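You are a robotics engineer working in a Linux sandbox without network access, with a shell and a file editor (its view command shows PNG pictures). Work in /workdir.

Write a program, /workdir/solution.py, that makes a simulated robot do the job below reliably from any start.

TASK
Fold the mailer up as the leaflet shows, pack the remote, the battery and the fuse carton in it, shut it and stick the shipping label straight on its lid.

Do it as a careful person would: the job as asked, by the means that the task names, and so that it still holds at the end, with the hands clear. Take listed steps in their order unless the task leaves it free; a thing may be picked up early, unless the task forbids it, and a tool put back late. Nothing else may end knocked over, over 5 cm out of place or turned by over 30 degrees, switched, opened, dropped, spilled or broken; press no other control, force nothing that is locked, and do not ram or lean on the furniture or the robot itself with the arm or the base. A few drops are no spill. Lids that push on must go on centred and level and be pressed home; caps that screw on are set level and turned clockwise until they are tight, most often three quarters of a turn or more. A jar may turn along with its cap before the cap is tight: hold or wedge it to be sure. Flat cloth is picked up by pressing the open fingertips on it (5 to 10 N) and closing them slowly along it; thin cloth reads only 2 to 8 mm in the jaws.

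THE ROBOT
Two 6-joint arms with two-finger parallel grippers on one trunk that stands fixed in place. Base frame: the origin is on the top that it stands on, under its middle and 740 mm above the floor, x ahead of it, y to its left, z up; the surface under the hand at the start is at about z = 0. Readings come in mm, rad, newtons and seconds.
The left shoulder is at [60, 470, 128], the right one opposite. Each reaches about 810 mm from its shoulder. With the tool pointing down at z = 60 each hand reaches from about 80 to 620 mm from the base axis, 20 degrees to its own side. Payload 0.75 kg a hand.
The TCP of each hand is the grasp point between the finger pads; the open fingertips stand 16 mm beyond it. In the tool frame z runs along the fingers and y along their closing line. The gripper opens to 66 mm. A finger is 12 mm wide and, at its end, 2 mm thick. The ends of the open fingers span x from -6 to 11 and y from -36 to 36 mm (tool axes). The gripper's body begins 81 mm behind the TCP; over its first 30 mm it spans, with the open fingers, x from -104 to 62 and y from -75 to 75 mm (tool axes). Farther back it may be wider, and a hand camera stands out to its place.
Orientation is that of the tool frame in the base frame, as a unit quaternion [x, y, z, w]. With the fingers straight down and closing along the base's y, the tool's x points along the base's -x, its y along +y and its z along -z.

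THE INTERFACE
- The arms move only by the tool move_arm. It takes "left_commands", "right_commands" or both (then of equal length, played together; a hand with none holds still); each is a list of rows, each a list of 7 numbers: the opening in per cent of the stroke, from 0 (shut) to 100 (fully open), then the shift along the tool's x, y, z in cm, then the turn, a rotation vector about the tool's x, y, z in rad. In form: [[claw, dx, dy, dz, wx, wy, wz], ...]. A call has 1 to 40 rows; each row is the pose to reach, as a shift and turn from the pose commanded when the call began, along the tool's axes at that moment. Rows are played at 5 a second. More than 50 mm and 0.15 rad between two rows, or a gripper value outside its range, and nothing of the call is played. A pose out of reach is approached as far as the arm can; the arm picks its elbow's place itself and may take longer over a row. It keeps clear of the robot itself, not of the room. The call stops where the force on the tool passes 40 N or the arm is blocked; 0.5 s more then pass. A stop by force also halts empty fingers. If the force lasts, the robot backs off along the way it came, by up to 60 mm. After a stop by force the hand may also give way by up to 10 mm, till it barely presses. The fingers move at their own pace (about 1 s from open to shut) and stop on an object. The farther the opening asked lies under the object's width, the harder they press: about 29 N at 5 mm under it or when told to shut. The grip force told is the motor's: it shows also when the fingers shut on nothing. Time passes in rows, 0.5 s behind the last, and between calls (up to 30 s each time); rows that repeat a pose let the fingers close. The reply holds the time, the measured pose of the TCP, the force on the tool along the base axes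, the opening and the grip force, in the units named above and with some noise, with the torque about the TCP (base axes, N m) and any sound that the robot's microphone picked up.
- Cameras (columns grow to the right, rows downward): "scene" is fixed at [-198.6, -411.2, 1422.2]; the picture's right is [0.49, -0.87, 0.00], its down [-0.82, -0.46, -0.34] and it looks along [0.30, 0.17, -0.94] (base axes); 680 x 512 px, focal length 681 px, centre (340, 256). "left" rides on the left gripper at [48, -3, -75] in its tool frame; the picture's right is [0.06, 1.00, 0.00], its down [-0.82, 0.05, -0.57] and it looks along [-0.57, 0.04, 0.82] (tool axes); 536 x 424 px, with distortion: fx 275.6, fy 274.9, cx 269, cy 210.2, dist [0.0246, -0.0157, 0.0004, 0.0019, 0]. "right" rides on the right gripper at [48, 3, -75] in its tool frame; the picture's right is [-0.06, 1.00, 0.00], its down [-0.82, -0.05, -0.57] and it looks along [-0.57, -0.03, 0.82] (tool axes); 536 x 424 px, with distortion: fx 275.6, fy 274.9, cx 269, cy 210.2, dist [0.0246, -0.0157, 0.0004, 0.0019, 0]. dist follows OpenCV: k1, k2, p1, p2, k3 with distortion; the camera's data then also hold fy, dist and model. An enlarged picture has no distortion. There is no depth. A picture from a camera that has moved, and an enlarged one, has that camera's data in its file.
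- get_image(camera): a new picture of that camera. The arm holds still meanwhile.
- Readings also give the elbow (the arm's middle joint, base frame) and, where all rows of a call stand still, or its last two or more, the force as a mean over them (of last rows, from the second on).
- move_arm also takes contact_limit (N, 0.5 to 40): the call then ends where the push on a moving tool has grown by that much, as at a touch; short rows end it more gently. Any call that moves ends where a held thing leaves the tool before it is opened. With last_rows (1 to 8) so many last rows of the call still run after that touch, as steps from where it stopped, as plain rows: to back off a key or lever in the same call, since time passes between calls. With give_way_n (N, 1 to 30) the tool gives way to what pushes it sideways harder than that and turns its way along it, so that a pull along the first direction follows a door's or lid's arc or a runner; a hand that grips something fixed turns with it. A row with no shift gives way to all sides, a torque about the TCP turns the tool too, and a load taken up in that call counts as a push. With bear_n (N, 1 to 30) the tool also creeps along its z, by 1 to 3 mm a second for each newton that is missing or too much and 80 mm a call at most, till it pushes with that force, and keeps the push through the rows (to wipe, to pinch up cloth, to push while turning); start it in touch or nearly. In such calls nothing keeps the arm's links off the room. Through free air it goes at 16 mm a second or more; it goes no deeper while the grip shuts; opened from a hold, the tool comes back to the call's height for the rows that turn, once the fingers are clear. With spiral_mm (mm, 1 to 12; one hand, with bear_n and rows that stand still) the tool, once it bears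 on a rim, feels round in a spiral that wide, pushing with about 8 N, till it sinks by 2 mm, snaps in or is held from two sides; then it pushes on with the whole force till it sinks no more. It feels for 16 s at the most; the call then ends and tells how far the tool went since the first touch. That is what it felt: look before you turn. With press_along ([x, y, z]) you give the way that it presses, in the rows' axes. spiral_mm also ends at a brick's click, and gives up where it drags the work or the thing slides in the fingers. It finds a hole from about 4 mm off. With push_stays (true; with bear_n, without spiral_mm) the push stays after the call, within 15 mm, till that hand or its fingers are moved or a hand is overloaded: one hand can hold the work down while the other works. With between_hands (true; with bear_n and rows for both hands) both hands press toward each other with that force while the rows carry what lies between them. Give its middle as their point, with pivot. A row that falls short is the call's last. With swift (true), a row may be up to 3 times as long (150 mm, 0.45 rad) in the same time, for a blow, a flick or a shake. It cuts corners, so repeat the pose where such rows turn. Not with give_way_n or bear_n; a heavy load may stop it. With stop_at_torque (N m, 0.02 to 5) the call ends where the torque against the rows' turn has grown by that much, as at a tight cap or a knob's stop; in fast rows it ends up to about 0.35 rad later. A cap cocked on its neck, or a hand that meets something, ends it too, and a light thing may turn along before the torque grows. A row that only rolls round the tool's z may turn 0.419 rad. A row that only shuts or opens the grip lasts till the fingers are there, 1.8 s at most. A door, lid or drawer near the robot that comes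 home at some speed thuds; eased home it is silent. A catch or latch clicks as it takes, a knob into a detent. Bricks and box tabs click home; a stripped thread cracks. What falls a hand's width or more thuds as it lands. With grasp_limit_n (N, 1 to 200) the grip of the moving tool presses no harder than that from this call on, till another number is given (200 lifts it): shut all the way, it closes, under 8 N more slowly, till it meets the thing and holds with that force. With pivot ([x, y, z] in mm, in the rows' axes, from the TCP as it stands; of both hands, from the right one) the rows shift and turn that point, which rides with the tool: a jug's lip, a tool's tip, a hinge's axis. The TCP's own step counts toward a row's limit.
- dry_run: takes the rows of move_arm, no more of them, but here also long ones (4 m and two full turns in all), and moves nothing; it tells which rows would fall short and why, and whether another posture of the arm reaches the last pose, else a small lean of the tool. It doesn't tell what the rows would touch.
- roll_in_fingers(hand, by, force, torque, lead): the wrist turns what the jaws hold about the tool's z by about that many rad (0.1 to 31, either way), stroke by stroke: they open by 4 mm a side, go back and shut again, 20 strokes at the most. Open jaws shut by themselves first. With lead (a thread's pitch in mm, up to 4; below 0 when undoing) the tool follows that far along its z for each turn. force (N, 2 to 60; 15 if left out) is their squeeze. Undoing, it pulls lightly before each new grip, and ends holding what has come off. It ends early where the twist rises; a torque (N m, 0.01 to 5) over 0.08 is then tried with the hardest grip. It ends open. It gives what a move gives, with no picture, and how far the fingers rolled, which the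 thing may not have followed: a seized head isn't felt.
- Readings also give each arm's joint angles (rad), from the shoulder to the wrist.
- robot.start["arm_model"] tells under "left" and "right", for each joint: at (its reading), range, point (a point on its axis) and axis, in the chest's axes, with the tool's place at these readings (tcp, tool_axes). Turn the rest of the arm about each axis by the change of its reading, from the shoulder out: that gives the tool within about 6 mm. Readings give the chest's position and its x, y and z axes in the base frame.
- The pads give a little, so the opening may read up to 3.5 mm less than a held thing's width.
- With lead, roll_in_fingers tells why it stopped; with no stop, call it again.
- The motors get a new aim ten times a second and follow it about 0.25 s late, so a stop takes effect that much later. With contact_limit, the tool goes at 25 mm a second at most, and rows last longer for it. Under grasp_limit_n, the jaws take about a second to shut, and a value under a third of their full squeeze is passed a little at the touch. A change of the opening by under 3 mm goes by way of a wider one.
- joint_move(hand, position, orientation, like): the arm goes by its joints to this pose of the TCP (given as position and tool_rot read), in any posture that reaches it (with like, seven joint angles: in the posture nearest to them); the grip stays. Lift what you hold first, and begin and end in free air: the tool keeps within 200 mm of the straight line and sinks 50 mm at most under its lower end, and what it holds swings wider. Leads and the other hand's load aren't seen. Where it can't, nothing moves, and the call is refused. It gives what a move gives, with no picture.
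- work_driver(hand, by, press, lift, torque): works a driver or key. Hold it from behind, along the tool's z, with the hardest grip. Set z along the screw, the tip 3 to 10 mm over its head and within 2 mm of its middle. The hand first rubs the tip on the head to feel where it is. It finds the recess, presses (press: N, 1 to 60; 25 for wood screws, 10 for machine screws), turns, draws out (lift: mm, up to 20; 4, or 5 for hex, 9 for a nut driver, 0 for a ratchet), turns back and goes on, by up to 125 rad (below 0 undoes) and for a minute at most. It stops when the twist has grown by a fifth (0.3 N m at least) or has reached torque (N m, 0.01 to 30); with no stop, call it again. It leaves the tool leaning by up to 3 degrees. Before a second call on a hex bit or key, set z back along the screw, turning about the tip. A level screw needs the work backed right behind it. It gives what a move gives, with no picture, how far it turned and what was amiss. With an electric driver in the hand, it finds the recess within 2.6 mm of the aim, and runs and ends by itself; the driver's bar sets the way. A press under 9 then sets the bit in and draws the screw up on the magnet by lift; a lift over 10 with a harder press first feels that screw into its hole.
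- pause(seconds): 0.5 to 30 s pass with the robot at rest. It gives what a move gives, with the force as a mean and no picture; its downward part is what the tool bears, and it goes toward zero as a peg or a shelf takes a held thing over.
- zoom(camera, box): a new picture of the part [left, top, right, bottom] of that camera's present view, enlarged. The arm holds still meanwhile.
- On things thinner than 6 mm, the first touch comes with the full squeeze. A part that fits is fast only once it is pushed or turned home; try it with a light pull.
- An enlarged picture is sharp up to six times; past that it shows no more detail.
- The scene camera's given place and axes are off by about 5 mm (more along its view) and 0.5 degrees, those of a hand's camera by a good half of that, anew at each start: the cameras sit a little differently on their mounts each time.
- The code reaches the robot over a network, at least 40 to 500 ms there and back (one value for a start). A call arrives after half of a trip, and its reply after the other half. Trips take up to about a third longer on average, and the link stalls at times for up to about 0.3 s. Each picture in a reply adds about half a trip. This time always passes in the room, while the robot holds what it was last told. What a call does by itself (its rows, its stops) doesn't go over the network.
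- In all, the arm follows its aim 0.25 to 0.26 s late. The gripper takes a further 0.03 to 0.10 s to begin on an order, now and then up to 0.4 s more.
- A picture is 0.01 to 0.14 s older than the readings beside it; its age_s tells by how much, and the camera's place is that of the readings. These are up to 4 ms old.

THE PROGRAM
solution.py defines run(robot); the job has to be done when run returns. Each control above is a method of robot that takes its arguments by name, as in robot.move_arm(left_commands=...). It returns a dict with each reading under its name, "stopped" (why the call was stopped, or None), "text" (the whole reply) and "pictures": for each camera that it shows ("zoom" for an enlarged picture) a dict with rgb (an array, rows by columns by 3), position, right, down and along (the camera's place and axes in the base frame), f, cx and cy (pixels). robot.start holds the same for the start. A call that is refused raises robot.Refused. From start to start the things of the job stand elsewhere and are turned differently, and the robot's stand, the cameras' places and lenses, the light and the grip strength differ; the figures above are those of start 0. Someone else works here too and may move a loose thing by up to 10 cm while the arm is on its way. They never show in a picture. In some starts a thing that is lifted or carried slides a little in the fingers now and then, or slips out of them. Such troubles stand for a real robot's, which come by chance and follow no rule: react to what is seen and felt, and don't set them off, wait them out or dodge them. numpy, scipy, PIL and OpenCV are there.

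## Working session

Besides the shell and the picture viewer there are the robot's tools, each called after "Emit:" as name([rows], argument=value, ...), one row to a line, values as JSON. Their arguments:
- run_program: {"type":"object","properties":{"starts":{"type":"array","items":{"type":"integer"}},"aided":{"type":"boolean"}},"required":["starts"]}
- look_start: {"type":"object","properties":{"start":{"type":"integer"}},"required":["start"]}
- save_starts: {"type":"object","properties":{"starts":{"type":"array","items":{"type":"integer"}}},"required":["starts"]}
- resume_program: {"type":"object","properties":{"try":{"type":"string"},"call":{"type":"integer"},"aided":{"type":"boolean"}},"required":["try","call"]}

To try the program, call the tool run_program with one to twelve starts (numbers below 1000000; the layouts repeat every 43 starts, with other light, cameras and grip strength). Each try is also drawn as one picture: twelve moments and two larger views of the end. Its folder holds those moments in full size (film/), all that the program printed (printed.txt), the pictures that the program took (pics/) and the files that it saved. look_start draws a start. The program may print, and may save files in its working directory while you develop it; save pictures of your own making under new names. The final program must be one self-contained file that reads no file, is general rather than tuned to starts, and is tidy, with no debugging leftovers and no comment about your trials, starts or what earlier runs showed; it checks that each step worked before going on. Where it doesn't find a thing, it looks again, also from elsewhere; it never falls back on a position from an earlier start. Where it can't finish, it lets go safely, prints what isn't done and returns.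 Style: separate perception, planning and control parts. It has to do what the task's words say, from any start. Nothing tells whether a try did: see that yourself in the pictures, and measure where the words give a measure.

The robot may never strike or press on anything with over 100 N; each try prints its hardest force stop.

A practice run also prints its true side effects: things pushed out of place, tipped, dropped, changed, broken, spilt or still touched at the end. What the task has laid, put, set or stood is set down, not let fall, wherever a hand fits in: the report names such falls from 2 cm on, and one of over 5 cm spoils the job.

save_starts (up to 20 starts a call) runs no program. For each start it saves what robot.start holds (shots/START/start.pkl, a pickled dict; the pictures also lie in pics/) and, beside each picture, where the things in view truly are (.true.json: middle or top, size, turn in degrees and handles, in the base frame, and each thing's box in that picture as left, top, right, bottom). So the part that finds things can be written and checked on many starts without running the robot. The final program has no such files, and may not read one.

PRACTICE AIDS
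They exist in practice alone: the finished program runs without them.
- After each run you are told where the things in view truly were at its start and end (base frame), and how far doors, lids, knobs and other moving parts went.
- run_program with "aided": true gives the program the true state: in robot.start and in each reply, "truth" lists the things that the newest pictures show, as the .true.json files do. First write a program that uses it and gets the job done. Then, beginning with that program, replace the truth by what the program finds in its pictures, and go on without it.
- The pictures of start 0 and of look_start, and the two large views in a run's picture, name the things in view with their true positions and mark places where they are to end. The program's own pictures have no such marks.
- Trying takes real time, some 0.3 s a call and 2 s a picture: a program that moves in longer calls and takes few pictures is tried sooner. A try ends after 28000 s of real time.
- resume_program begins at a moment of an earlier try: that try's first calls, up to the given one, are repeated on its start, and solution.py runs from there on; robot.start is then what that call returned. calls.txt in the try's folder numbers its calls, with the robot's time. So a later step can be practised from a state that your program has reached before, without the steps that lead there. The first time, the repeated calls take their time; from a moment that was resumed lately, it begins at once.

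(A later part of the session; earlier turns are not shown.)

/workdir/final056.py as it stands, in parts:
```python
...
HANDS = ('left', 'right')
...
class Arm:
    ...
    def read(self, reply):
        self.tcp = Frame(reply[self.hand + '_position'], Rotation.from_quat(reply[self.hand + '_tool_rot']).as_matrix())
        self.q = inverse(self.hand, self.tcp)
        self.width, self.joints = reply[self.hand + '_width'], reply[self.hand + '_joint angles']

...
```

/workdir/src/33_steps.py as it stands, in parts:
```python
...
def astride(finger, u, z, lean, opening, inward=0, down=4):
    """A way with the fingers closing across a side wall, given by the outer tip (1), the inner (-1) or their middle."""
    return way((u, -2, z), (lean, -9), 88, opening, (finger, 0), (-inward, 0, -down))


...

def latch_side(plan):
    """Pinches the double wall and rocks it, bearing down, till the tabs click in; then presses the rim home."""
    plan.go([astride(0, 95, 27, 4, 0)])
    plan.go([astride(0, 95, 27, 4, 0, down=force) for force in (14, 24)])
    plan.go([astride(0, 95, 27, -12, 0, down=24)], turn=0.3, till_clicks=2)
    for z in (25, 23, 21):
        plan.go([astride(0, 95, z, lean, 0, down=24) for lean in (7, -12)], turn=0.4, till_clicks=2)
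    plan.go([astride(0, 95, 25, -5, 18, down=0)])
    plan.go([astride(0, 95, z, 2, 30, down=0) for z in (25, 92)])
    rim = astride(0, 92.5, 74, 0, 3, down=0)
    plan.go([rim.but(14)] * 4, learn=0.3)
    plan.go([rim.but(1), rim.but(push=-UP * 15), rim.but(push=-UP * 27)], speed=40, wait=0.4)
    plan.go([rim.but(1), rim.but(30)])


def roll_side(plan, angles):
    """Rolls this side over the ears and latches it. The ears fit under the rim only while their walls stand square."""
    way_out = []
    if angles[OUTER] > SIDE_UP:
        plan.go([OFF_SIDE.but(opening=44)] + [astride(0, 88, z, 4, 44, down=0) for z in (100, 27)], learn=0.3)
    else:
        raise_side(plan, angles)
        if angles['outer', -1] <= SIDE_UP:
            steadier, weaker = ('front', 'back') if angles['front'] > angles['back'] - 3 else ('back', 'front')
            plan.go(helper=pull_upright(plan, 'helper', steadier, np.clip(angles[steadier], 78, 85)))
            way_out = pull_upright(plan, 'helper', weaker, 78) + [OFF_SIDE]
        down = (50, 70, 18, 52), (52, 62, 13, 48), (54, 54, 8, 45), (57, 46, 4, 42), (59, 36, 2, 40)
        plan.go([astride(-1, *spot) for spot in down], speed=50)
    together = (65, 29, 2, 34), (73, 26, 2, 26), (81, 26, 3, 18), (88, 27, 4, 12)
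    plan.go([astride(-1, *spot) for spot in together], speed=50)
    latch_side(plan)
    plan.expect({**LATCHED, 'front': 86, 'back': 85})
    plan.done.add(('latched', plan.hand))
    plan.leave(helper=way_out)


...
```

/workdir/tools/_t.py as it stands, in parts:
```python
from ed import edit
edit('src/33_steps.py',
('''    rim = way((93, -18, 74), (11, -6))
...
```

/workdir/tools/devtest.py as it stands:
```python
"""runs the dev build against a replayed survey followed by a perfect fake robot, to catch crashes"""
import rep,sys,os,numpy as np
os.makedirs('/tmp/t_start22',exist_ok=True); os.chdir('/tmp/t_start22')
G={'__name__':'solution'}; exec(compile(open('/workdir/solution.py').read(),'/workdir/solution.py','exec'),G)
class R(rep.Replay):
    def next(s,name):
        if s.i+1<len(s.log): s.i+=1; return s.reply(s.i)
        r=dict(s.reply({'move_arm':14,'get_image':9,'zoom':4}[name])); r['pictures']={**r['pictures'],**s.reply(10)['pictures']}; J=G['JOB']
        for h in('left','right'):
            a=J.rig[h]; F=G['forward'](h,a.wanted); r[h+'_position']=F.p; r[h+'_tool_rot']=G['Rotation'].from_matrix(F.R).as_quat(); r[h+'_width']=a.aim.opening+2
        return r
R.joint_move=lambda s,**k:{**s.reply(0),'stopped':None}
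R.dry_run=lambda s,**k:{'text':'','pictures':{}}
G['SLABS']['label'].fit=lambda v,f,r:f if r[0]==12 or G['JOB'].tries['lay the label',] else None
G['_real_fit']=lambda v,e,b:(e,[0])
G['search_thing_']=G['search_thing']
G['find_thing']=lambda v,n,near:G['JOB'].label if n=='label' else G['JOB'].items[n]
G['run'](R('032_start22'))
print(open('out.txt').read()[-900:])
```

```bash
cd /workdir && cp exp/m0.py exp/m1.py && python3 - <<'E'
s=open('src/33_steps.py').read(); f=s[s.index('def latch_side'):s.index('def roll_side')]
f=f.replace('astride(0, 92.5, 74','astride(0, 92.5 if plan.hand == HANDS[VARIANT % 2] else 91, 74')
open('exp/m1.py','a').write('\n'+f)
E
./mk.sh exp/dev2.py exp/m1.py && cd tools && python3 devtest.py | tail -5
```

```text
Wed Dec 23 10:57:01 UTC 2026
  by right slack 84
  #424 14s (285,0,-97.0) d(0,0,0.0)  ERR(45,-2,-7.6) F86 B86 L95 oR90 rR87 iR93 beR90 oL90 rL87 iL93 beL90 feL90 wL91
@424 inspect
END 14s real 38s  | rem[-221  251    8] 164 t0 bat[-345   31    8] -37 t0 fus[-231 -124    8] 40 t0 shi[410 -20  75] 18 t0
```

Emit:
run_program(starts=[442,446,447,449,452,456,462,463,431,433,434,438], aided=true)

```text
start 442: the program ran to its end; ended at 902 s after 392 calls; force stops 0; side effects: none; picture: runs/057_start442/film.png
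truly, at the start (base frame, mm): mailer middle [225.0, 36.0, 2.0], turned -54.0 degrees; remote middle [504.0, 255.0, 8.0], turned -145.0 degrees; mailer inside top [228.0, 38.0, 3.0], turned -54.0 degrees; battery middle [186.0, 347.0, 8.0], turned 151.0 degrees; fuse carton middle [335.0, 422.0, 8.0], turned 38.0 degrees; shipping label middle [183.0, -327.0, 75.0], turned -88.0 degrees; mailer right outer wall middle [304.0, -72.0, 2.0], turned to -0.0 degrees (shut 90.0, open 0.0); mailer right back ear middle [372.0, -7.0, 2.0], turned to 0.0 degrees (shut 90.0, open 0.0); mailer back wall middle [301.0, 92.0, 2.0], turned to -0.0 degrees (shut 90.0, open 0.0); mailer right wall top middle [327.0, -104.0, 2.0], turned to 0.0 degrees (shut 90.0, open 0.0); mailer right front ear middle [221.0, -117.0, 2.0], turned to -0.0 degrees (shut 90.0, open 0.0); mailer right inner wall middle [350.0, -135.0, 2.0], turned to 0.0 degrees (shut 90.0, open 0.0); mailer front wall middle [149.0, -20.0, 2.0], turned to 0.0 degrees (shut 90.0, open 0.0); mailer right lid wing middle [443.0, 55.0, 2.0], turned to 0.0 degrees (shut 90.0, open 0.0); mailer lid middle [376.0, 146.0, 2.0], turned to -0.0 degrees (shut 90.0, open 0.0); mailer left back ear middle [228.0, 189.0, 2.0], turned to 0.0 degrees (shut 90.0, open 0.0)
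truly, at the end (base frame, mm): mailer middle [286.0, 26.0, 2.0], turned -90.0 degrees; remote middle [293.0, 79.0, 11.0], turned -90.0 degrees; mailer inside top [290.0, 26.0, 3.0], turned -90.0 degrees; battery middle [285.0, -30.0, 11.0], turned 91.0 degrees; fuse carton middle [286.0, 21.0, 11.0], turned -91.0 degrees; shipping label middle [293.0, 14.0, 72.0], turned 89.0 degrees; mailer left wall top middle [287.0, 122.0, 72.0], turned to 94.7 degrees (shut 90.0, open 0.0); mailer right wall top middle [285.0, -69.0, 72.0], turned to 93.3 degrees (shut 90.0, open 0.0); mailer left outer wall middle [287.0, 125.0, 37.0], turned to 89.6 degrees (shut 90.0, open 0.0); mailer left lid wing middle [295.0, 112.0, 44.0], turned to 92.0 degrees (shut 90.0, open 0.0); mailer right outer wall middle [285.0, -72.0, 37.0], turned to 89.6 degrees (shut 90.0, open 0.0); mailer right lid wing middle [294.0, -61.0, 43.0], turned to 89.2 degrees (shut 90.0, open 0.0); mailer left back ear middle [322.0, 121.0, 38.0], turned to 89.5 degrees (shut 90.0, open 0.0); mailer right back ear middle [320.0, -69.0, 38.0], turned to 89.5 degrees (shut 90.0, open 0.0); mailer left inner wall middle [287.0, 118.0, 37.0], turned to 84.7 degrees (shut 90.0, open 0.0); label feeder middle [226.0, -326.0, 38.0], turned -88.0 degrees
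truly, parts that move: mailer right outer wall turns from 90 (shut) to 0 (open) degrees: -0 at the start, -0.8 to 90.4 on the way, 89.6 at the end; mailer right back ear turns from 90 (shut) to 0 (open) degrees: 0 at the start, -7.3 to 137.6 on the way, 89.5 at the end; mailer back wall turns from 90 (shut) to 0 (open) degrees: -0 at the start, -0 to 91.1 on the way, 85.2 at the end; mailer right wall top turns from 90 (shut) to 0 (open) degrees: 0 at the start, -0.4 to 95.6 on the way, 93.3 at the end; mailer right front ear turns from 90 (shut) to 0 (open) degrees: -0 at the start, -14.8 to 150.2 on the way, 89.5 at the end; mailer right inner wall turns from 90 (shut) to 0 (open) degrees: 0 at the start, 0 to 107.9 on the way, 86.1 at the end; mailer front wall turns from 90 (shut) to 0 (open) degrees: 0 at the start, 0 to 142.1 on the way, 86.1 at the end; mailer right lid wing turns from 90 (shut) to 0 (open) degrees: 0 at the start, 0 to 160.9 on the way, 89.2 at the end

start 446: the program ran to its end; ended at 1055 s after 429 calls; force stops 1, the hardest at 40 N; side effects: none; picture: runs/057_start446/film.png
truly, at the start (base frame, mm): mailer middle [242.0, 31.0, 2.0], turned -77.0 degrees; remote middle [405.0, 337.0, 8.0], turned -149.0 degrees; mailer inside top [246.0, 32.0, 3.0], turned -77.0 degrees; battery middle [31.0, 232.0, 8.0], turned 157.0 degrees; fuse carton middle [196.0, 431.0, 8.0], turned -135.0 degrees; shipping label middle [162.0, -340.0, 75.0], turned -78.0 degrees; leaflet middle [555.0, -330.0, 133.0], turned -78.0 degrees; label feeder middle [204.0, -331.0, 38.0], turned -78.0 degrees; mailer left lid wing middle [398.0, 186.0, 2.0], turned to 0.0 degrees (shut 90.0, open 0.0); mailer left inner wall middle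 [193.0, 237.0, 2.0], turned to 0.0 degrees (shut 90.0, open 0.0); mailer left back ear middle [305.0, 171.0, 2.0], turned to 0.0 degrees (shut 90.0, open 0.0); mailer left wall top middle [202.0, 200.0, 2.0], turned to 0.0 degrees (shut 90.0, open 0.0); mailer left outer wall middle [211.0, 162.0, 2.0], turned to -0.0 degrees (shut 90.0, open 0.0); mailer right inner wall middle [292.0, -174.0, 2.0], turned to 0.0 degrees (shut 90.0, open 0.0); mailer lid middle [425.0, 75.0, 2.0], turned to -0.0 degrees (shut 90.0, open 0.0); mailer right wall top middle [283.0, -137.0, 2.0], turned to 0.0 degrees (shut 90.0, open 0.0)
truly, at the end (base frame, mm): mailer middle [241.0, 90.0, 2.0], turned -91.0 degrees; remote middle [249.0, 138.0, 11.0], turned 87.0 degrees; mailer inside top [245.0, 90.0, 3.0], turned -91.0 degrees; battery middle [237.0, 32.0, 11.0], turned 88.0 degrees; fuse carton middle [243.0, 83.0, 11.0], turned 88.0 degrees; shipping label middle [250.0, 72.0, 72.0], turned 88.0 degrees; mailer left wall top middle [244.0, 186.0, 72.0], turned to 91.4 degrees (shut 90.0, open 0.0); mailer right wall top middle [239.0, -5.0, 72.0], turned to 92.2 degrees (shut 90.0, open 0.0); mailer left outer wall middle [244.0, 189.0, 37.0], turned to 89.6 degrees (shut 90.0, open 0.0); mailer right outer wall middle [239.0, -8.0, 37.0], turned to 89.6 degrees (shut 90.0, open 0.0); mailer right lid wing middle [249.0, 3.0, 43.0], turned to 89.2 degrees (shut 90.0, open 0.0); mailer left back ear middle [280.0, 185.0, 38.0], turned to 89.5 degrees (shut 90.0, open 0.0); mailer left lid wing middle [253.0, 175.0, 44.0], turned to 95.4 degrees (shut 90.0, open 0.0); mailer right back ear middle [275.0, -6.0, 38.0], turned to 89.5 degrees (shut 90.0, open 0.0); mailer left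 inner wall middle [244.0, 182.0, 37.0], turned to 88.0 degrees (shut 90.0, open 0.0); mailer right inner wall middle [239.0, -1.0, 37.0], turned to 87.3 degrees (shut 90.0, open 0.0)
truly, parts that move: mailer left lid wing turns from 90 (shut) to 0 (open) degrees: 0 at the start, 0 to 171.7 on the way, 95.4 at the end; mailer left inner wall turns from 90 (shut) to 0 (open) degrees: 0 at the start, 0 to 106.4 on the way, 88 at the end; mailer left back ear turns from 90 (shut) to 0 (open) degrees: 0 at the start, -0.9 to 142.7 on the way, 89.5 at the end; mailer left wall top turns from 90 (shut) to 0 (open) degrees: 0 at the start, 0 to 94.4 on the way, 91.4 at the end; mailer left outer wall turns from 90 (shut) to 0 (open) degrees: -0 at the start, -0 to 90.4 on the way, 89.6 at the end; mailer right inner wall turns from 90 (shut) to 0 (open) degrees: 0 at the start, 0 to 101.1 on the way, 87.3 at the end; mailer lid turns from 90 (shut) to 0 (open) degrees: -0 at the start, -42.9 to 97.8 on the way, 97.8 at the end; mailer right wall top turns from 90 (shut) to 0 (open) degrees: 0 at the start, -0.2 to 97.9 on the way, 92.2 at the end

start 447: the program ran to its end; ended at 875 s after 377 calls; force stops 0; side effects: none; picture: runs/057_start447/film.png
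truly, at the start (base frame, mm): mailer middle [300.0, -77.0, 2.0], turned -91.0 degrees; remote middle [434.0, 131.0, 8.0], turned 85.0 degrees; mailer inside top [304.0, -77.0, 3.0], turned -91.0 degrees; battery middle [112.0, 278.0, 8.0], turned 72.0 degrees; fuse carton middle [391.0, 284.0, 8.0], turned 74.0 degrees; shipping label middle [246.0, -478.0, 75.0], turned -67.0 degrees; mailer right back ear middle [391.0, -200.0, 2.0], turned to 0.0 degrees (shut 90.0, open 0.0); mailer right outer wall middle [297.0, -211.0, 2.0], turned to -0.0 degrees (shut 90.0, open 0.0); mailer right wall top middle [297.0, -250.0, 2.0], turned to 0.0 degrees (shut 90.0, open 0.0); mailer left inner wall middle [303.0, 134.0, 2.0], turned to 0.0 degrees (shut 90.0, open 0.0); mailer right lid wing middle [485.0, -194.0, 2.0], turned to 0.0 degrees (shut 90.0, open 0.0); mailer back wall middle [394.0, -79.0, 2.0], turned to -0.0 degrees (shut 90.0, open 0.0); mailer right inner wall middle [296.0, -288.0, 2.0], turned to 0.0 degrees (shut 90.0, open 0.0); mailer left wall top middle [302.0, 96.0, 2.0], turned to 0.0 degrees (shut 90.0, open 0.0); mailer left back ear middle [395.0, 43.0, 2.0], turned to 0.0 degrees (shut 90.0, open 0.0); mailer left outer wall middle [302.0, 57.0, 2.0], turned to -0.0 degrees (shut 90.0, open 0.0)
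truly, at the end (base frame, mm): mailer middle [291.0, 2.0, 2.0], turned -89.0 degrees; remote middle [297.0, 55.0, 11.0], turned -90.0 degrees; mailer inside top [295.0, 2.0, 3.0], turned -89.0 degrees; battery middle [301.0, -57.0, 11.0], turned -85.0 degrees; fuse carton middle [297.0, -4.0, 11.0], turned -88.0 degrees; shipping label middle [299.0, -16.0, 72.0], turned -90.0 degrees; mailer left wall top middle [290.0, 97.0, 72.0], turned to 93.3 degrees (shut 90.0, open 0.0); mailer right wall top middle [292.0, -94.0, 73.0], turned to 90.5 degrees (shut 90.0, open 0.0); mailer left outer wall middle [290.0, 100.0, 37.0], turned to 89.6 degrees (shut 90.0, open 0.0); mailer right outer wall middle [292.0, -97.0, 37.0], turned to 89.6 degrees (shut 90.0, open 0.0); mailer left lid wing middle [299.0, 88.0, 44.0], turned to 92.2 degrees (shut 90.0, open 0.0); mailer right lid wing middle [301.0, -86.0, 43.0], turned to 89.2 degrees (shut 90.0, open 0.0); mailer left back ear middle [326.0, 97.0, 38.0], turned to 89.5 degrees (shut 90.0, open 0.0); mailer right back ear middle [328.0, -93.0, 38.0], turned to 89.5 degrees (shut 90.0, open 0.0); mailer left inner wall middle [290.0, 93.0, 37.0], turned to 86.1 degrees (shut 90.0, open 0.0); mailer right inner wall middle [292.0, -90.0, 38.0], turned to 88.9 degrees (shut 90.0, open 0.0)
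truly, parts that move: mailer right back ear turns from 90 (shut) to 0 (open) degrees: 0 at the start, -11.1 to 137.8 on the way, 89.5 at the end; mailer right outer wall turns from 90 (shut) to 0 (open) degrees: -0 at the start, -0.6 to 90.4 on the way, 89.6 at the end; mailer right wall top turns from 90 (shut) to 0 (open) degrees: 0 at the start, -0.3 to 98.7 on the way, 90.5 at the end; mailer left inner wall turns from 90 (shut) to 0 (open) degrees: 0 at the start, 0 to 93.5 on the way, 86.1 at the end; mailer right lid wing turns from 90 (shut) to 0 (open) degrees: 0 at the start, 0 to 157.6 on the way, 89.2 at the end; mailer back wall turns from 90 (shut) to 0 (open) degrees: -0 at the start, -0 to 91.1 on the way, 85.4 at the end; mailer right inner wall turns from 90 (shut) to 0 (open) degrees: 0 at the start, 0 to 103.5 on the way, 88.9 at the end; mailer left wall top turns from 90 (shut) to 0 (open) degrees: 0 at the start, 0 to 98.8 on the way, 93.3 at the end

start 449: the program ran to its end; ended at 953 s after 376 calls; force stops 0; side effects: none; picture: runs/057_start449/film.png
truly, at the start (base frame, mm): mailer middle [233.0, 56.0, 2.0], turned -107.0 degrees; remote middle [311.0, 357.0, 8.0], turned -150.0 degrees; mailer inside top [236.0, 55.0, 3.0], turned -107.0 degrees; battery middle [432.0, 247.0, 8.0], turned 80.0 degrees; fuse carton middle [500.0, 380.0, 8.0], turned -90.0 degrees; shipping label middle [301.0, -382.0, 75.0], turned -66.0 degrees; mailer right back ear middle [287.0, -86.0, 2.0], turned to 0.0 degrees (shut 90.0, open 0.0); mailer back wall middle [323.0, 29.0, 2.0], turned to -0.0 degrees (shut 90.0, open 0.0); mailer right outer wall middle [194.0, -72.0, 2.0], turned to -0.0 degrees (shut 90.0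, open 0.0); mailer right lid wing middle [380.0, -106.0, 2.0], turned to 0.0 degrees (shut 90.0, open 0.0); mailer lid middle [412.0, 3.0, 2.0], turned to -0.0 degrees (shut 90.0, open 0.0); mailer right wall top middle [183.0, -109.0, 2.0], turned to 0.0 degrees (shut 90.0, open 0.0); mailer right inner wall middle [172.0, -146.0, 2.0], turned to 0.0 degrees (shut 90.0, open 0.0); mailer right front ear middle [109.0, -33.0, 2.0], turned to -0.0 degrees (shut 90.0, open 0.0); mailer front wall middle [142.0, 83.0, 2.0], turned to 0.0 degrees (shut 90.0, open 0.0); mailer left back ear middle [357.0, 146.0, 2.0], turned to 0.0 degrees (shut 90.0, open 0.0)
truly, at the end (base frame, mm): mailer middle [286.0, 18.0, 2.0], turned -90.0 degrees; remote middle [292.0, 68.0, 11.0], turned 90.0 degrees; mailer inside top [290.0, 18.0, 3.0], turned -90.0 degrees; battery middle [288.0, -41.0, 11.0], turned -88.0 degrees; fuse carton middle [288.0, 10.0, 11.0], turned 90.0 degrees; shipping label middle [295.0, 2.0, 72.0], turned 90.0 degrees; mailer left wall top middle [285.0, 114.0, 72.0], turned to 94.2 degrees (shut 90.0, open 0.0); mailer right wall top middle [286.0, -77.0, 72.0], turned to 93.8 degrees (shut 90.0, open 0.0); mailer left outer wall middle [285.0, 117.0, 37.0], turned to 89.6 degrees (shut 90.0, open 0.0); mailer left lid wing middle [294.0, 103.0, 44.0], turned to 94.7 degrees (shut 90.0, open 0.0); mailer left back ear middle [321.0, 114.0, 38.0], turned to 89.5 degrees (shut 90.0, open 0.0); mailer right outer wall middle [286.0, -80.0, 37.0], turned to 89.6 degrees (shut 90.0, open 0.0); mailer right lid wing middle [295.0, -69.0, 43.0], turned to 89.2 degrees (shut 90.0, open 0.0); mailer left inner wall middle [285.0, 110.0, 37.0], turned to 85.2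 degrees (shut 90.0, open 0.0); mailer right back ear middle [321.0, -77.0, 38.0], turned to 89.5 degrees (shut 90.0, open 0.0); mailer left front ear middle [251.0, 114.0, 37.0], turned to 89.5 degrees (shut 90.0, open 0.0)
truly, parts that move: mailer right back ear turns from 90 (shut) to 0 (open) degrees: 0 at the start, -6.7 to 135 on the way, 89.5 at the end; mailer back wall turns from 90 (shut) to 0 (open) degrees: -0 at the start, -0 to 91.1 on the way, 85 at the end; mailer right outer wall turns from 90 (shut) to 0 (open) degrees: -0 at the start, -0.9 to 90.1 on the way, 89.6 at the end; mailer right lid wing turns from 90 (shut) to 0 (open) degrees: 0 at the start, 0 to 159.8 on the way, 89.2 at the end; mailer lid turns from 90 (shut) to 0 (open) degrees: -0 at the start, -21.7 to 97.3 on the way, 97.3 at the end; mailer right wall top turns from 90 (shut) to 0 (open) degrees: 0 at the start, -0.4 to 95.9 on the way, 93.8 at the end; mailer right inner wall turns from 90 (shut) to 0 (open) degrees: 0 at the start, 0 to 100.2 on the way, 85.6 at the end; mailer right front ear turns from 90 (shut) to 0 (open) degrees: -0 at the start, -17.3 to 146.5 on the way, 89.5 at the end

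start 452: the program ran to its end; ended at 1051 s after 389 calls; force stops 0; side effects: none; picture: runs/057_start452/film.png
truly, at the start (base frame, mm): mailer middle [288.0, 51.0, 2.0], turned -89.0 degrees; remote middle [536.0, 276.0, 8.0], turned 75.0 degrees; mailer inside top [292.0, 51.0, 3.0], turned -89.0 degrees; battery middle [314.0, 396.0, 8.0], turned -126.0 degrees; fuse carton middle [159.0, 280.0, 8.0], turned -49.0 degrees; shipping label middle [275.0, -359.0, 75.0], turned -71.0 degrees; mailer right back ear middle [384.0, -69.0, 2.0], turned to 0.0 degrees (shut 90.0, open 0.0); mailer right outer wall middle [291.0, -83.0, 2.0], turned to -0.0 degrees (shut 90.0, open 0.0); mailer back wall middle [383.0, 53.0, 2.0], turned to -0.0 degrees (shut 90.0, open 0.0); mailer right wall top middle [292.0, -122.0, 2.0], turned to 0.0 degrees (shut 90.0, open 0.0); mailer right lid wing middle [478.0, -59.0, 2.0], turned to 0.0 degrees (shut 90.0, open 0.0); mailer right inner wall middle [293.0, -160.0, 2.0], turned to 0.0 degrees (shut 90.0, open 0.0); mailer left inner wall middle [284.0, 262.0, 2.0], turned to 0.0 degrees (shut 90.0, open 0.0); mailer lid middle [476.0, 55.0, 2.0], turned to -0.0 degrees (shut 90.0, open 0.0); mailer right front ear middle [198.0, -72.0, 2.0], turned to -0.0 degrees (shut 90.0, open 0.0); mailer left wall top middle [285.0, 224.0, 2.0], turned to 0.0 degrees (shut 90.0, open 0.0)
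truly, at the end (base frame, mm): mailer middle [273.0, 3.0, 2.0], turned -90.0 degrees; remote middle [280.0, 53.0, 11.0], turned -90.0 degrees; mailer inside top [277.0, 3.0, 3.0], turned -90.0 degrees; battery middle [274.0, -56.0, 11.0], turned 92.0 degrees; fuse carton middle [274.0, -3.0, 11.0], turned -90.0 degrees; shipping label middle [283.0, -8.0, 72.0], turned 91.0 degrees; mailer right wall top middle [274.0, -92.0, 72.0], turned to 94.7 degrees (shut 90.0, open 0.0); mailer left wall top middle [273.0, 98.0, 72.0], turned to 94.7 degrees (shut 90.0, open 0.0); label feeder middle [316.0, -345.0, 38.0], turned -71.0 degrees; mailer right outer wall middle [274.0, -96.0, 37.0], turned to 89.6 degrees (shut 90.0, open 0.0); mailer right lid wing middle [282.0, -84.0, 43.0], turned to 89.4 degrees (shut 90.0, open 0.0); mailer right back ear middle [309.0, -92.0, 38.0], turned to 89.5 degrees (shut 90.0, open 0.0); mailer left outer wall middle [273.0, 101.0, 37.0], turned to 89.6 degrees (shut 90.0, open 0.0); mailer right inner wall middle [274.0, -89.0, 37.0], turned to 84.7 degrees (shut 90.0, open 0.0); mailer left lid wing middle [281.0, 88.0, 44.0], turned to 93.8 degrees (shut 90.0, open 0.0); mailer left back ear middle [308.0, 98.0, 38.0], turned to 89.5 degrees (shut 90.0, open 0.0)
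truly, parts that move: mailer right back ear turns from 90 (shut) to 0 (open) degrees: 0 at the start, -10.5 to 139.4 on the way, 89.5 at the end; mailer right outer wall turns from 90 (shut) to 0 (open) degrees: -0 at the start, -0.7 to 90.4 on the way, 89.6 at the end; mailer back wall turns from 90 (shut) to 0 (open) degrees: -0 at the start, -0 to 91.1 on the way, 85.3 at the end; mailer right wall top turns from 90 (shut) to 0 (open) degrees: 0 at the start, -0.3 to 95.3 on the way, 94.7 at the end; mailer right lid wing turns from 90 (shut) to 0 (open) degrees: 0 at the start, 0 to 161.1 on the way, 89.4 at the end; mailer right inner wall turns from 90 (shut) to 0 (open) degrees: 0 at the start, 0 to 99 on the way, 84.7 at the end; mailer left inner wall turns from 90 (shut) to 0 (open) degrees: 0 at the start, -0.1 to 102.9 on the way, 84.7 at the end; mailer lid turns from 90 (shut) to 0 (open) degrees: -0 at the start, -22.2 to 97.1 on the way, 97.1 at the end

start 456: the program ran to its end; ended at 1216 s after 444 calls; force stops 0; side effects: none; picture: runs/057_start456/film.png
truly, at the start (base frame, mm): mailer middle [433.0, -3.0, 2.0], turned 31.0 degrees; remote middle [131.0, 338.0, 8.0], turned -74.0 degrees; mailer inside top [431.0, 1.0, 3.0], turned 31.0 degrees; battery middle [94.0, 125.0, 8.0], turned -141.0 degrees; fuse carton middle [251.0, 371.0, 8.0], turned 65.0 degrees; shipping label middle [120.0, -314.0, 75.0], turned -67.0 degrees; mailer left wall top middle [284.0, -91.0, 2.0], turned to 0.0 degrees (shut 90.0, open 0.0); mailer left outer wall middle [317.0, -71.0, 2.0], turned to -0.0 degrees (shut 90.0, open 0.0); mailer left inner wall middle [251.0, -110.0, 2.0], turned to 0.0 degrees (shut 90.0,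 open 0.0); mailer left back ear middle [281.0, 15.0, 2.0], turned to 0.0 degrees (shut 90.0, open 0.0); mailer left front ear middle [376.0, -145.0, 2.0], turned to -0.0 degrees (shut 90.0, open 0.0); mailer left lid wing middle [239.0, 101.0, 2.0], turned to 0.0 degrees (shut 90.0, open 0.0); mailer back wall middle [384.0, 79.0, 2.0], turned to -0.0 degrees (shut 90.0, open 0.0); mailer tuck flap middle [292.0, 235.0, 2.0], turned to -0.0 degrees (shut 90.0, open 0.0); mailer front wall middle [481.0, -84.0, 2.0], turned to 0.0 degrees (shut 90.0, open 0.0); mailer lid middle [337.0, 158.0, 2.0], turned to -0.0 degrees (shut 90.0, open 0.0)
truly, at the end (base frame, mm): mailer middle [274.0, 44.0, 2.0], turned -97.0 degrees; remote middle [287.0, 95.0, 11.0], turned 82.0 degrees; mailer inside top [278.0, 43.0, 3.0], turned -97.0 degrees; battery middle [271.0, -12.0, 11.0], turned -95.0 degrees; fuse carton middle [273.0, 40.0, 11.0], turned -97.0 degrees; shipping label middle [282.0, 28.0, 72.0], turned 83.0 degrees; mailer right wall top middle [262.0, -50.0, 72.0], turned to 94.7 degrees (shut 90.0, open 0.0); mailer left wall top middle [286.0, 138.0, 72.0], turned to 93.3 degrees (shut 90.0, open 0.0); mailer right outer wall middle [261.0, -54.0, 37.0], turned to 89.6 degrees (shut 90.0, open 0.0); mailer right lid wing middle [271.0, -43.0, 43.0], turned to 90.7 degrees (shut 90.0, open 0.0); mailer right back ear middle [297.0, -55.0, 38.0], turned to 89.5 degrees (shut 90.0, open 0.0); mailer left outer wall middle [286.0, 142.0, 37.0], turned to 89.6 degrees (shut 90.0, open 0.0); mailer right inner wall middle [262.0, -47.0, 37.0], turned to 84.7 degrees (shut 90.0, open 0.0); mailer left lid wing middle [293.0, 128.0, 44.0], turned to 93.2 degrees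 (shut 90.0, open 0.0); mailer left back ear middle [321.0, 134.0, 38.0], turned to 89.5 degrees (shut 90.0, open 0.0); mailer left inner wall middle [285.0, 135.0, 37.0], turned to 86.1 degrees (shut 90.0, open 0.0)
truly, parts that move: mailer left wall top turns from 90 (shut) to 0 (open) degrees: 0 at the start, -0.1 to 99.4 on the way, 93.3 at the end; mailer left outer wall turns from 90 (shut) to 0 (open) degrees: -0 at the start, -0 to 90.4 on the way, 89.6 at the end; mailer left inner wall turns from 90 (shut) to 0 (open) degrees: 0 at the start, -0.1 to 98.8 on the way, 86.1 at the end; mailer left back ear turns from 90 (shut) to 0 (open) degrees: 0 at the start, -0.9 to 140.6 on the way, 89.5 at the end; mailer left front ear turns from 90 (shut) to 0 (open) degrees: -0 at the start, -18.7 to 144.3 on the way, 89.5 at the end; mailer left lid wing turns from 90 (shut) to 0 (open) degrees: 0 at the start, 0 to 167.4 on the way, 93.2 at the end; mailer back wall turns from 90 (shut) to 0 (open) degrees: -0 at the start, -0 to 91.1 on the way, 85.2 at the end; mailer tuck flap turns from 90 (shut) to 0 (open) degrees: -0 at the start, -27 to 107.9 on the way, 81.9 at the end

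start 462: the program ran to its end; ended at 905 s after 369 calls; force stops 0; side effects: none; picture: runs/057_start462/film.png
truly, at the start (base frame, mm): mailer middle [183.0, 72.0, 2.0], turned -109.0 degrees; remote middle [336.0, 239.0, 8.0], turned 174.0 degrees; mailer inside top [187.0, 71.0, 3.0], turned -109.0 degrees; battery middle [86.0, 290.0, 8.0], turned 116.0 degrees; fuse carton middle [252.0, 375.0, 8.0], turned 51.0 degrees; shipping label middle [281.0, -390.0, 75.0], turned -99.0 degrees; mailer back wall middle [273.0, 41.0, 2.0], turned to -0.0 degrees (shut 90.0, open 0.0); mailer lid middle [360.0, 10.0, 2.0], turned to -0.0 degrees (shut 90.0, open 0.0); mailer right back ear middle [231.0, -73.0, 2.0], turned to 0.0 degrees (shut 90.0, open 0.0); mailer right lid wing middle [322.0, -97.0, 2.0], turned to 0.0 degrees (shut 90.0, open 0.0); mailer tuck flap middle [444.0, -20.0, 2.0], turned to -0.0 degrees (shut 90.0, open 0.0); mailer right outer wall middle [139.0, -54.0, 2.0], turned to -0.0 degrees (shut 90.0, open 0.0); mailer left lid wing middle [398.0, 117.0, 2.0], turned to 0.0 degrees (shut 90.0, open 0.0); mailer left back ear middle [311.0, 156.0, 2.0], turned to 0.0 degrees (shut 90.0, open 0.0); mailer right wall top middle [126.0, -91.0, 2.0], turned to 0.0 degrees (shut 90.0, open 0.0); mailer right inner wall middle [113.0, -127.0, 2.0], turned to 0.0 degrees (shut 90.0, open 0.0)
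truly, at the end (base frame, mm): mailer middle [279.0, 32.0, 2.0], turned -91.0 degrees; remote middle [286.0, 83.0, 11.0], turned 89.0 degrees; mailer inside top [283.0, 32.0, 3.0], turned -91.0 degrees; battery middle [278.0, -23.0, 11.0], turned 89.0 degrees; fuse carton middle [279.0, 27.0, 11.0], turned -90.0 degrees; shipping label middle [289.0, 15.0, 72.0], turned 89.0 degrees; mailer right wall top middle [278.0, -64.0, 72.0], turned to 94.3 degrees (shut 90.0, open 0.0); mailer left wall top middle [280.0, 127.0, 72.0], turned to 94.6 degrees (shut 90.0, open 0.0); mailer right lid wing middle [287.0, -56.0, 43.0], turned to 89.2 degrees (shut 90.0, open 0.0); mailer right outer wall middle [278.0, -67.0, 37.0], turned to 89.6 degrees (shut 90.0, open 0.0); mailer right back ear middle [313.0, -64.0, 38.0], turned to 89.5 degrees (shut 90.0, open 0.0); mailer left outer wall middle [280.0, 130.0, 37.0], turned to 89.6 degrees (shut 90.0, open 0.0); mailer left lid wing middle [288.0, 117.0, 44.0], turned to 93.4 degrees (shut 90.0, open 0.0); mailer left back ear middle [315.0, 126.0, 38.0], turned to 89.5 degrees (shut 90.0, open 0.0); mailer right inner wall middle [278.0, -60.0, 37.0], turned to 85.1 degrees (shut 90.0, open 0.0); mailer left inner wall middle [280.0, 123.0, 37.0], turned to 84.8 degrees (shut 90.0, open 0.0)
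truly, parts that move: mailer back wall turns from 90 (shut) to 0 (open) degrees: -0 at the start, -0 to 91.1 on the way, 85.2 at the end; mailer lid turns from 90 (shut) to 0 (open) degrees: -0 at the start, -21.5 to 97.2 on the way, 97.2 at the end; mailer right back ear turns from 90 (shut) to 0 (open) degrees: 0 at the start, -11.3 to 141.8 on the way, 89.5 at the end; mailer right lid wing turns from 90 (shut) to 0 (open) degrees: 0 at the start, 0 to 161.3 on the way, 89.2 at the end; mailer tuck flap turns from 90 (shut) to 0 (open) degrees: -0 at the start, -17.3 to 107.4 on the way, 81.8 at the end; mailer right outer wall turns from 90 (shut) to 0 (open) degrees: -0 at the start, -0.9 to 90.4 on the way, 89.6 at the end; mailer left lid wing turns from 90 (shut) to 0 (open) degrees: 0 at the start, 0 to 167.9 on the way, 93.4 at the end; mailer left back ear turns from 90 (shut) to 0 (open) degrees: 0 at the start, -1.1 to 139.8 on the way, 89.5 at the end

start 463: the program ran to its end; ended at 910 s after 388 calls; force stops 0; side effects: none; picture: runs/057_start463/film.png
truly, at the start (base frame, mm): mailer middle [278.0, -169.0, 2.0], turned -117.0 degrees; remote middle [426.0, 122.0, 8.0], turned 121.0 degrees; mailer inside top [282.0, -171.0, 3.0], turned -117.0 degrees; battery middle [218.0, 151.0, 8.0], turned 120.0 degrees; fuse carton middle [317.0, 251.0, 8.0], turned -73.0 degrees; shipping label middle [254.0, -501.0, 75.0], turned -102.0 degrees; mailer left inner wall middle [374.0, 19.0, 2.0], turned to 0.0 degrees (shut 90.0, open 0.0); mailer left wall top middle [357.0, -15.0, 2.0], turned to 0.0 degrees (shut 90.0, open 0.0); mailer left outer wall middle [339.0, -50.0, 2.0], turned to -0.0 degrees (shut 90.0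, open 0.0); mailer left front ear middle [251.0, -19.0, 2.0], turned to -0.0 degrees (shut 90.0, open 0.0); mailer right lid wing middle [394.0, -356.0, 2.0], turned to 0.0 degrees (shut 90.0, open 0.0); mailer right back ear middle [306.0, -320.0, 2.0], turned to 0.0 degrees (shut 90.0, open 0.0); mailer lid middle [445.0, -255.0, 2.0], turned to -0.0 degrees (shut 90.0, open 0.0); label feeder middle [296.0, -510.0, 38.0], turned -102.0 degrees; mailer tuck flap middle [525.0, -295.0, 2.0], turned to -0.0 degrees (shut 90.0, open 0.0); mailer left back ear middle [416.0, -104.0, 2.0], turned to 0.0 degrees (shut 90.0, open 0.0)
truly, at the end (base frame, mm): mailer middle [279.0, 31.0, 2.0], turned -90.0 degrees; remote middle [287.0, 82.0, 11.0], turned -90.0 degrees; mailer inside top [283.0, 31.0, 3.0], turned -90.0 degrees; battery middle [279.0, -26.0, 11.0], turned 91.0 degrees; fuse carton middle [280.0, 25.0, 11.0], turned 90.0 degrees; shipping label middle [289.0, 14.0, 72.0], turned 89.0 degrees; mailer left wall top middle [280.0, 126.0, 72.0], turned to 93.1 degrees (shut 90.0, open 0.0); mailer right wall top middle [279.0, -64.0, 73.0], turned to 87.3 degrees (shut 90.0, open 0.0); mailer left outer wall middle [280.0, 130.0, 37.0], turned to 89.6 degrees (shut 90.0, open 0.0); mailer left lid wing middle [289.0, 116.0, 44.0], turned to 93.6 degrees (shut 90.0, open 0.0); mailer left back ear middle [315.0, 126.0, 38.0], turned to 89.5 degrees (shut 90.0, open 0.0); mailer right outer wall middle [279.0, -68.0, 37.0], turned to 89.6 degrees (shut 90.0, open 0.0); mailer right lid wing middle [289.0, -56.0, 43.0], turned to 89.2 degrees (shut 90.0, open 0.0); mailer left inner wall middle [280.0, 122.0, 37.0], turned to 86.3 degrees (shut 90.0, open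 0.0); mailer right back ear middle [315.0, -64.0, 38.0], turned to 89.5 degrees (shut 90.0, open 0.0); mailer left front ear middle [244.0, 126.0, 38.0], turned to 89.5 degrees (shut 90.0, open 0.0)
truly, parts that move: mailer left inner wall turns from 90 (shut) to 0 (open) degrees: 0 at the start, -0.1 to 97.9 on the way, 86.3 at the end; mailer left wall top turns from 90 (shut) to 0 (open) degrees: 0 at the start, 0 to 98.4 on the way, 93.1 at the end; mailer left outer wall turns from 90 (shut) to 0 (open) degrees: -0 at the start, -0 to 90.4 on the way, 89.6 at the end; mailer left front ear turns from 90 (shut) to 0 (open) degrees: -0 at the start, -18.7 to 148.5 on the way, 89.5 at the end; mailer right lid wing turns from 90 (shut) to 0 (open) degrees: 0 at the start, 0 to 159.3 on the way, 89.2 at the end; mailer right back ear turns from 90 (shut) to 0 (open) degrees: 0 at the start, -12 to 138.5 on the way, 89.5 at the end; mailer lid turns from 90 (shut) to 0 (open) degrees: -0 at the start, -19.6 to 97.5 on the way, 97.5 at the end; mailer tuck flap turns from 90 (shut) to 0 (open) degrees: -0 at the start, -35.6 to 107.2 on the way, 81.4 at the end

start 431: the program ran to its end; ended at 609 s after 251 calls; force stops 0; side effects: none; picture: runs/057_start431/film.png
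truly, at the start (base frame, mm): mailer middle [361.0, -52.0, 2.0], turned 74.0 degrees; remote middle [523.0, 308.0, 8.0], turned 77.0 degrees; mailer inside top [357.0, -51.0, 3.0], turned 74.0 degrees; battery middle [118.0, 227.0, 8.0], turned -42.0 degrees; fuse carton middle [331.0, 342.0, 8.0], turned 44.0 degrees; shipping label middle [410.0, -337.0, 75.0], turned -82.0 degrees; mailer back wall middle [270.0, -27.0, 2.0], turned to -0.0 degrees (shut 90.0, open 0.0); mailer right inner wall middle [418.0, 151.0, 2.0], turned to 0.0 degrees (shut 90.0, open 0.0); mailer left back ear middle [238.0, -144.0, 2.0], turned to 0.0 degrees (shut 90.0, open 0.0); mailer lid middle [180.0, -1.0, 2.0], turned to -0.0 degrees (shut 90.0, open 0.0); mailer right wall top middle [408.0, 114.0, 2.0], turned to 0.0 degrees (shut 90.0, open 0.0); mailer right back ear middle [304.0, 90.0, 2.0], turned to 0.0 degrees (shut 90.0, open 0.0); mailer left outer wall middle [325.0, -181.0, 2.0], turned to -0.0 degrees (shut 90.0, open 0.0); mailer left lid wing middle [150.0, -111.0, 2.0], turned to 0.0 degrees (shut 90.0, open 0.0); mailer right outer wall middle [397.0, 77.0, 2.0], turned to -0.0 degrees (shut 90.0, open 0.0); mailer front wall middle [452.0, -78.0, 2.0], turned to 0.0 degrees (shut 90.0, open 0.0)
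truly, at the end (base frame, mm): mailer middle [308.0, 59.0, 2.0], turned -86.0 degrees; remote middle [522.0, 390.0, 8.0], turned 77.0 degrees; mailer inside top [312.0, 60.0, 3.0], turned -86.0 degrees; battery middle [118.0, 227.0, 8.0], turned -42.0 degrees; fuse carton middle [331.0, 402.0, 8.0], turned 44.0 degrees; shipping label middle [410.0, -337.0, 75.0], turned -82.0 degrees; mailer left lid wing middle [354.0, 168.0, 132.0], turned to 47.7 degrees (shut 90.0, open 0.0); mailer right lid wing middle [389.0, -48.0, 129.0], turned to 0.3 degrees (shut 90.0, open 0.0); mailer left wall top middle [301.0, 154.0, 73.0], turned to 82.9 degrees (shut 90.0, open 0.0); mailer right wall top middle [315.0, -36.0, 73.0], turned to 89.7 degrees (shut 90.0, open 0.0); mailer tuck flap middle [394.0, 66.0, 217.0], turned to -3.0 degrees (shut 90.0, open 0.0); mailer right outer wall middle [315.0, -39.0, 37.0], turned to 89.6 degrees (shut 90.0, open 0.0); mailer left outer wall middle [301.0, 158.0, 37.0], turned to 89.6 degrees (shut 90.0, open 0.0); mailer left back ear middle [337.0, 157.0, 38.0], turned to 89.5 degrees (shut 90.0, open 0.0); mailer right back ear middle [351.0, -33.0, 38.0], turned to 89.5 degrees (shut 90.0, open 0.0); mailer left inner wall middle [301.0, 151.0, 38.0], turned to 96.5 degrees (shut 90.0, open 0.0)
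truly, parts that move: mailer back wall turns from 90 (shut) to 0 (open) degrees: -0 at the start, -0 to 90.5 on the way, 84.1 at the end; mailer right inner wall turns from 90 (shut) to 0 (open) degrees: 0 at the start, 0 to 105.6 on the way, 89.7 at the end; mailer left back ear turns from 90 (shut) to 0 (open) degrees: 0 at the start, -0.9 to 135.4 on the way, 89.5 at the end; mailer lid turns from 90 (shut) to 0 (open) degrees: -0 at the start, -5.3 to 11.4 on the way, -1.6 at the end; mailer right wall top turns from 90 (shut) to 0 (open) degrees: 0 at the start, -0.3 to 91.4 on the way, 89.7 at the end; mailer right back ear turns from 90 (shut) to 0 (open) degrees: 0 at the start, -10.7 to 134.2 on the way, 89.5 at the end; mailer left outer wall turns from 90 (shut) to 0 (open) degrees: -0 at the start, -0 to 90.4 on the way, 89.6 at the end; mailer left lid wing turns from 90 (shut) to 0 (open) degrees: 0 at the start, 0 to 107 on the way, 47.7 at the end
Stopped: this kept failing: fold wing left. Not done: folding the mailer, packing the items, shutting the lid, sticking the label on, pressing the label down, checking the parcel.

start 433: the program ran to its end; ended at 934 s after 378 calls; force stops 0; side effects: none; picture: runs/057_start433/film.png
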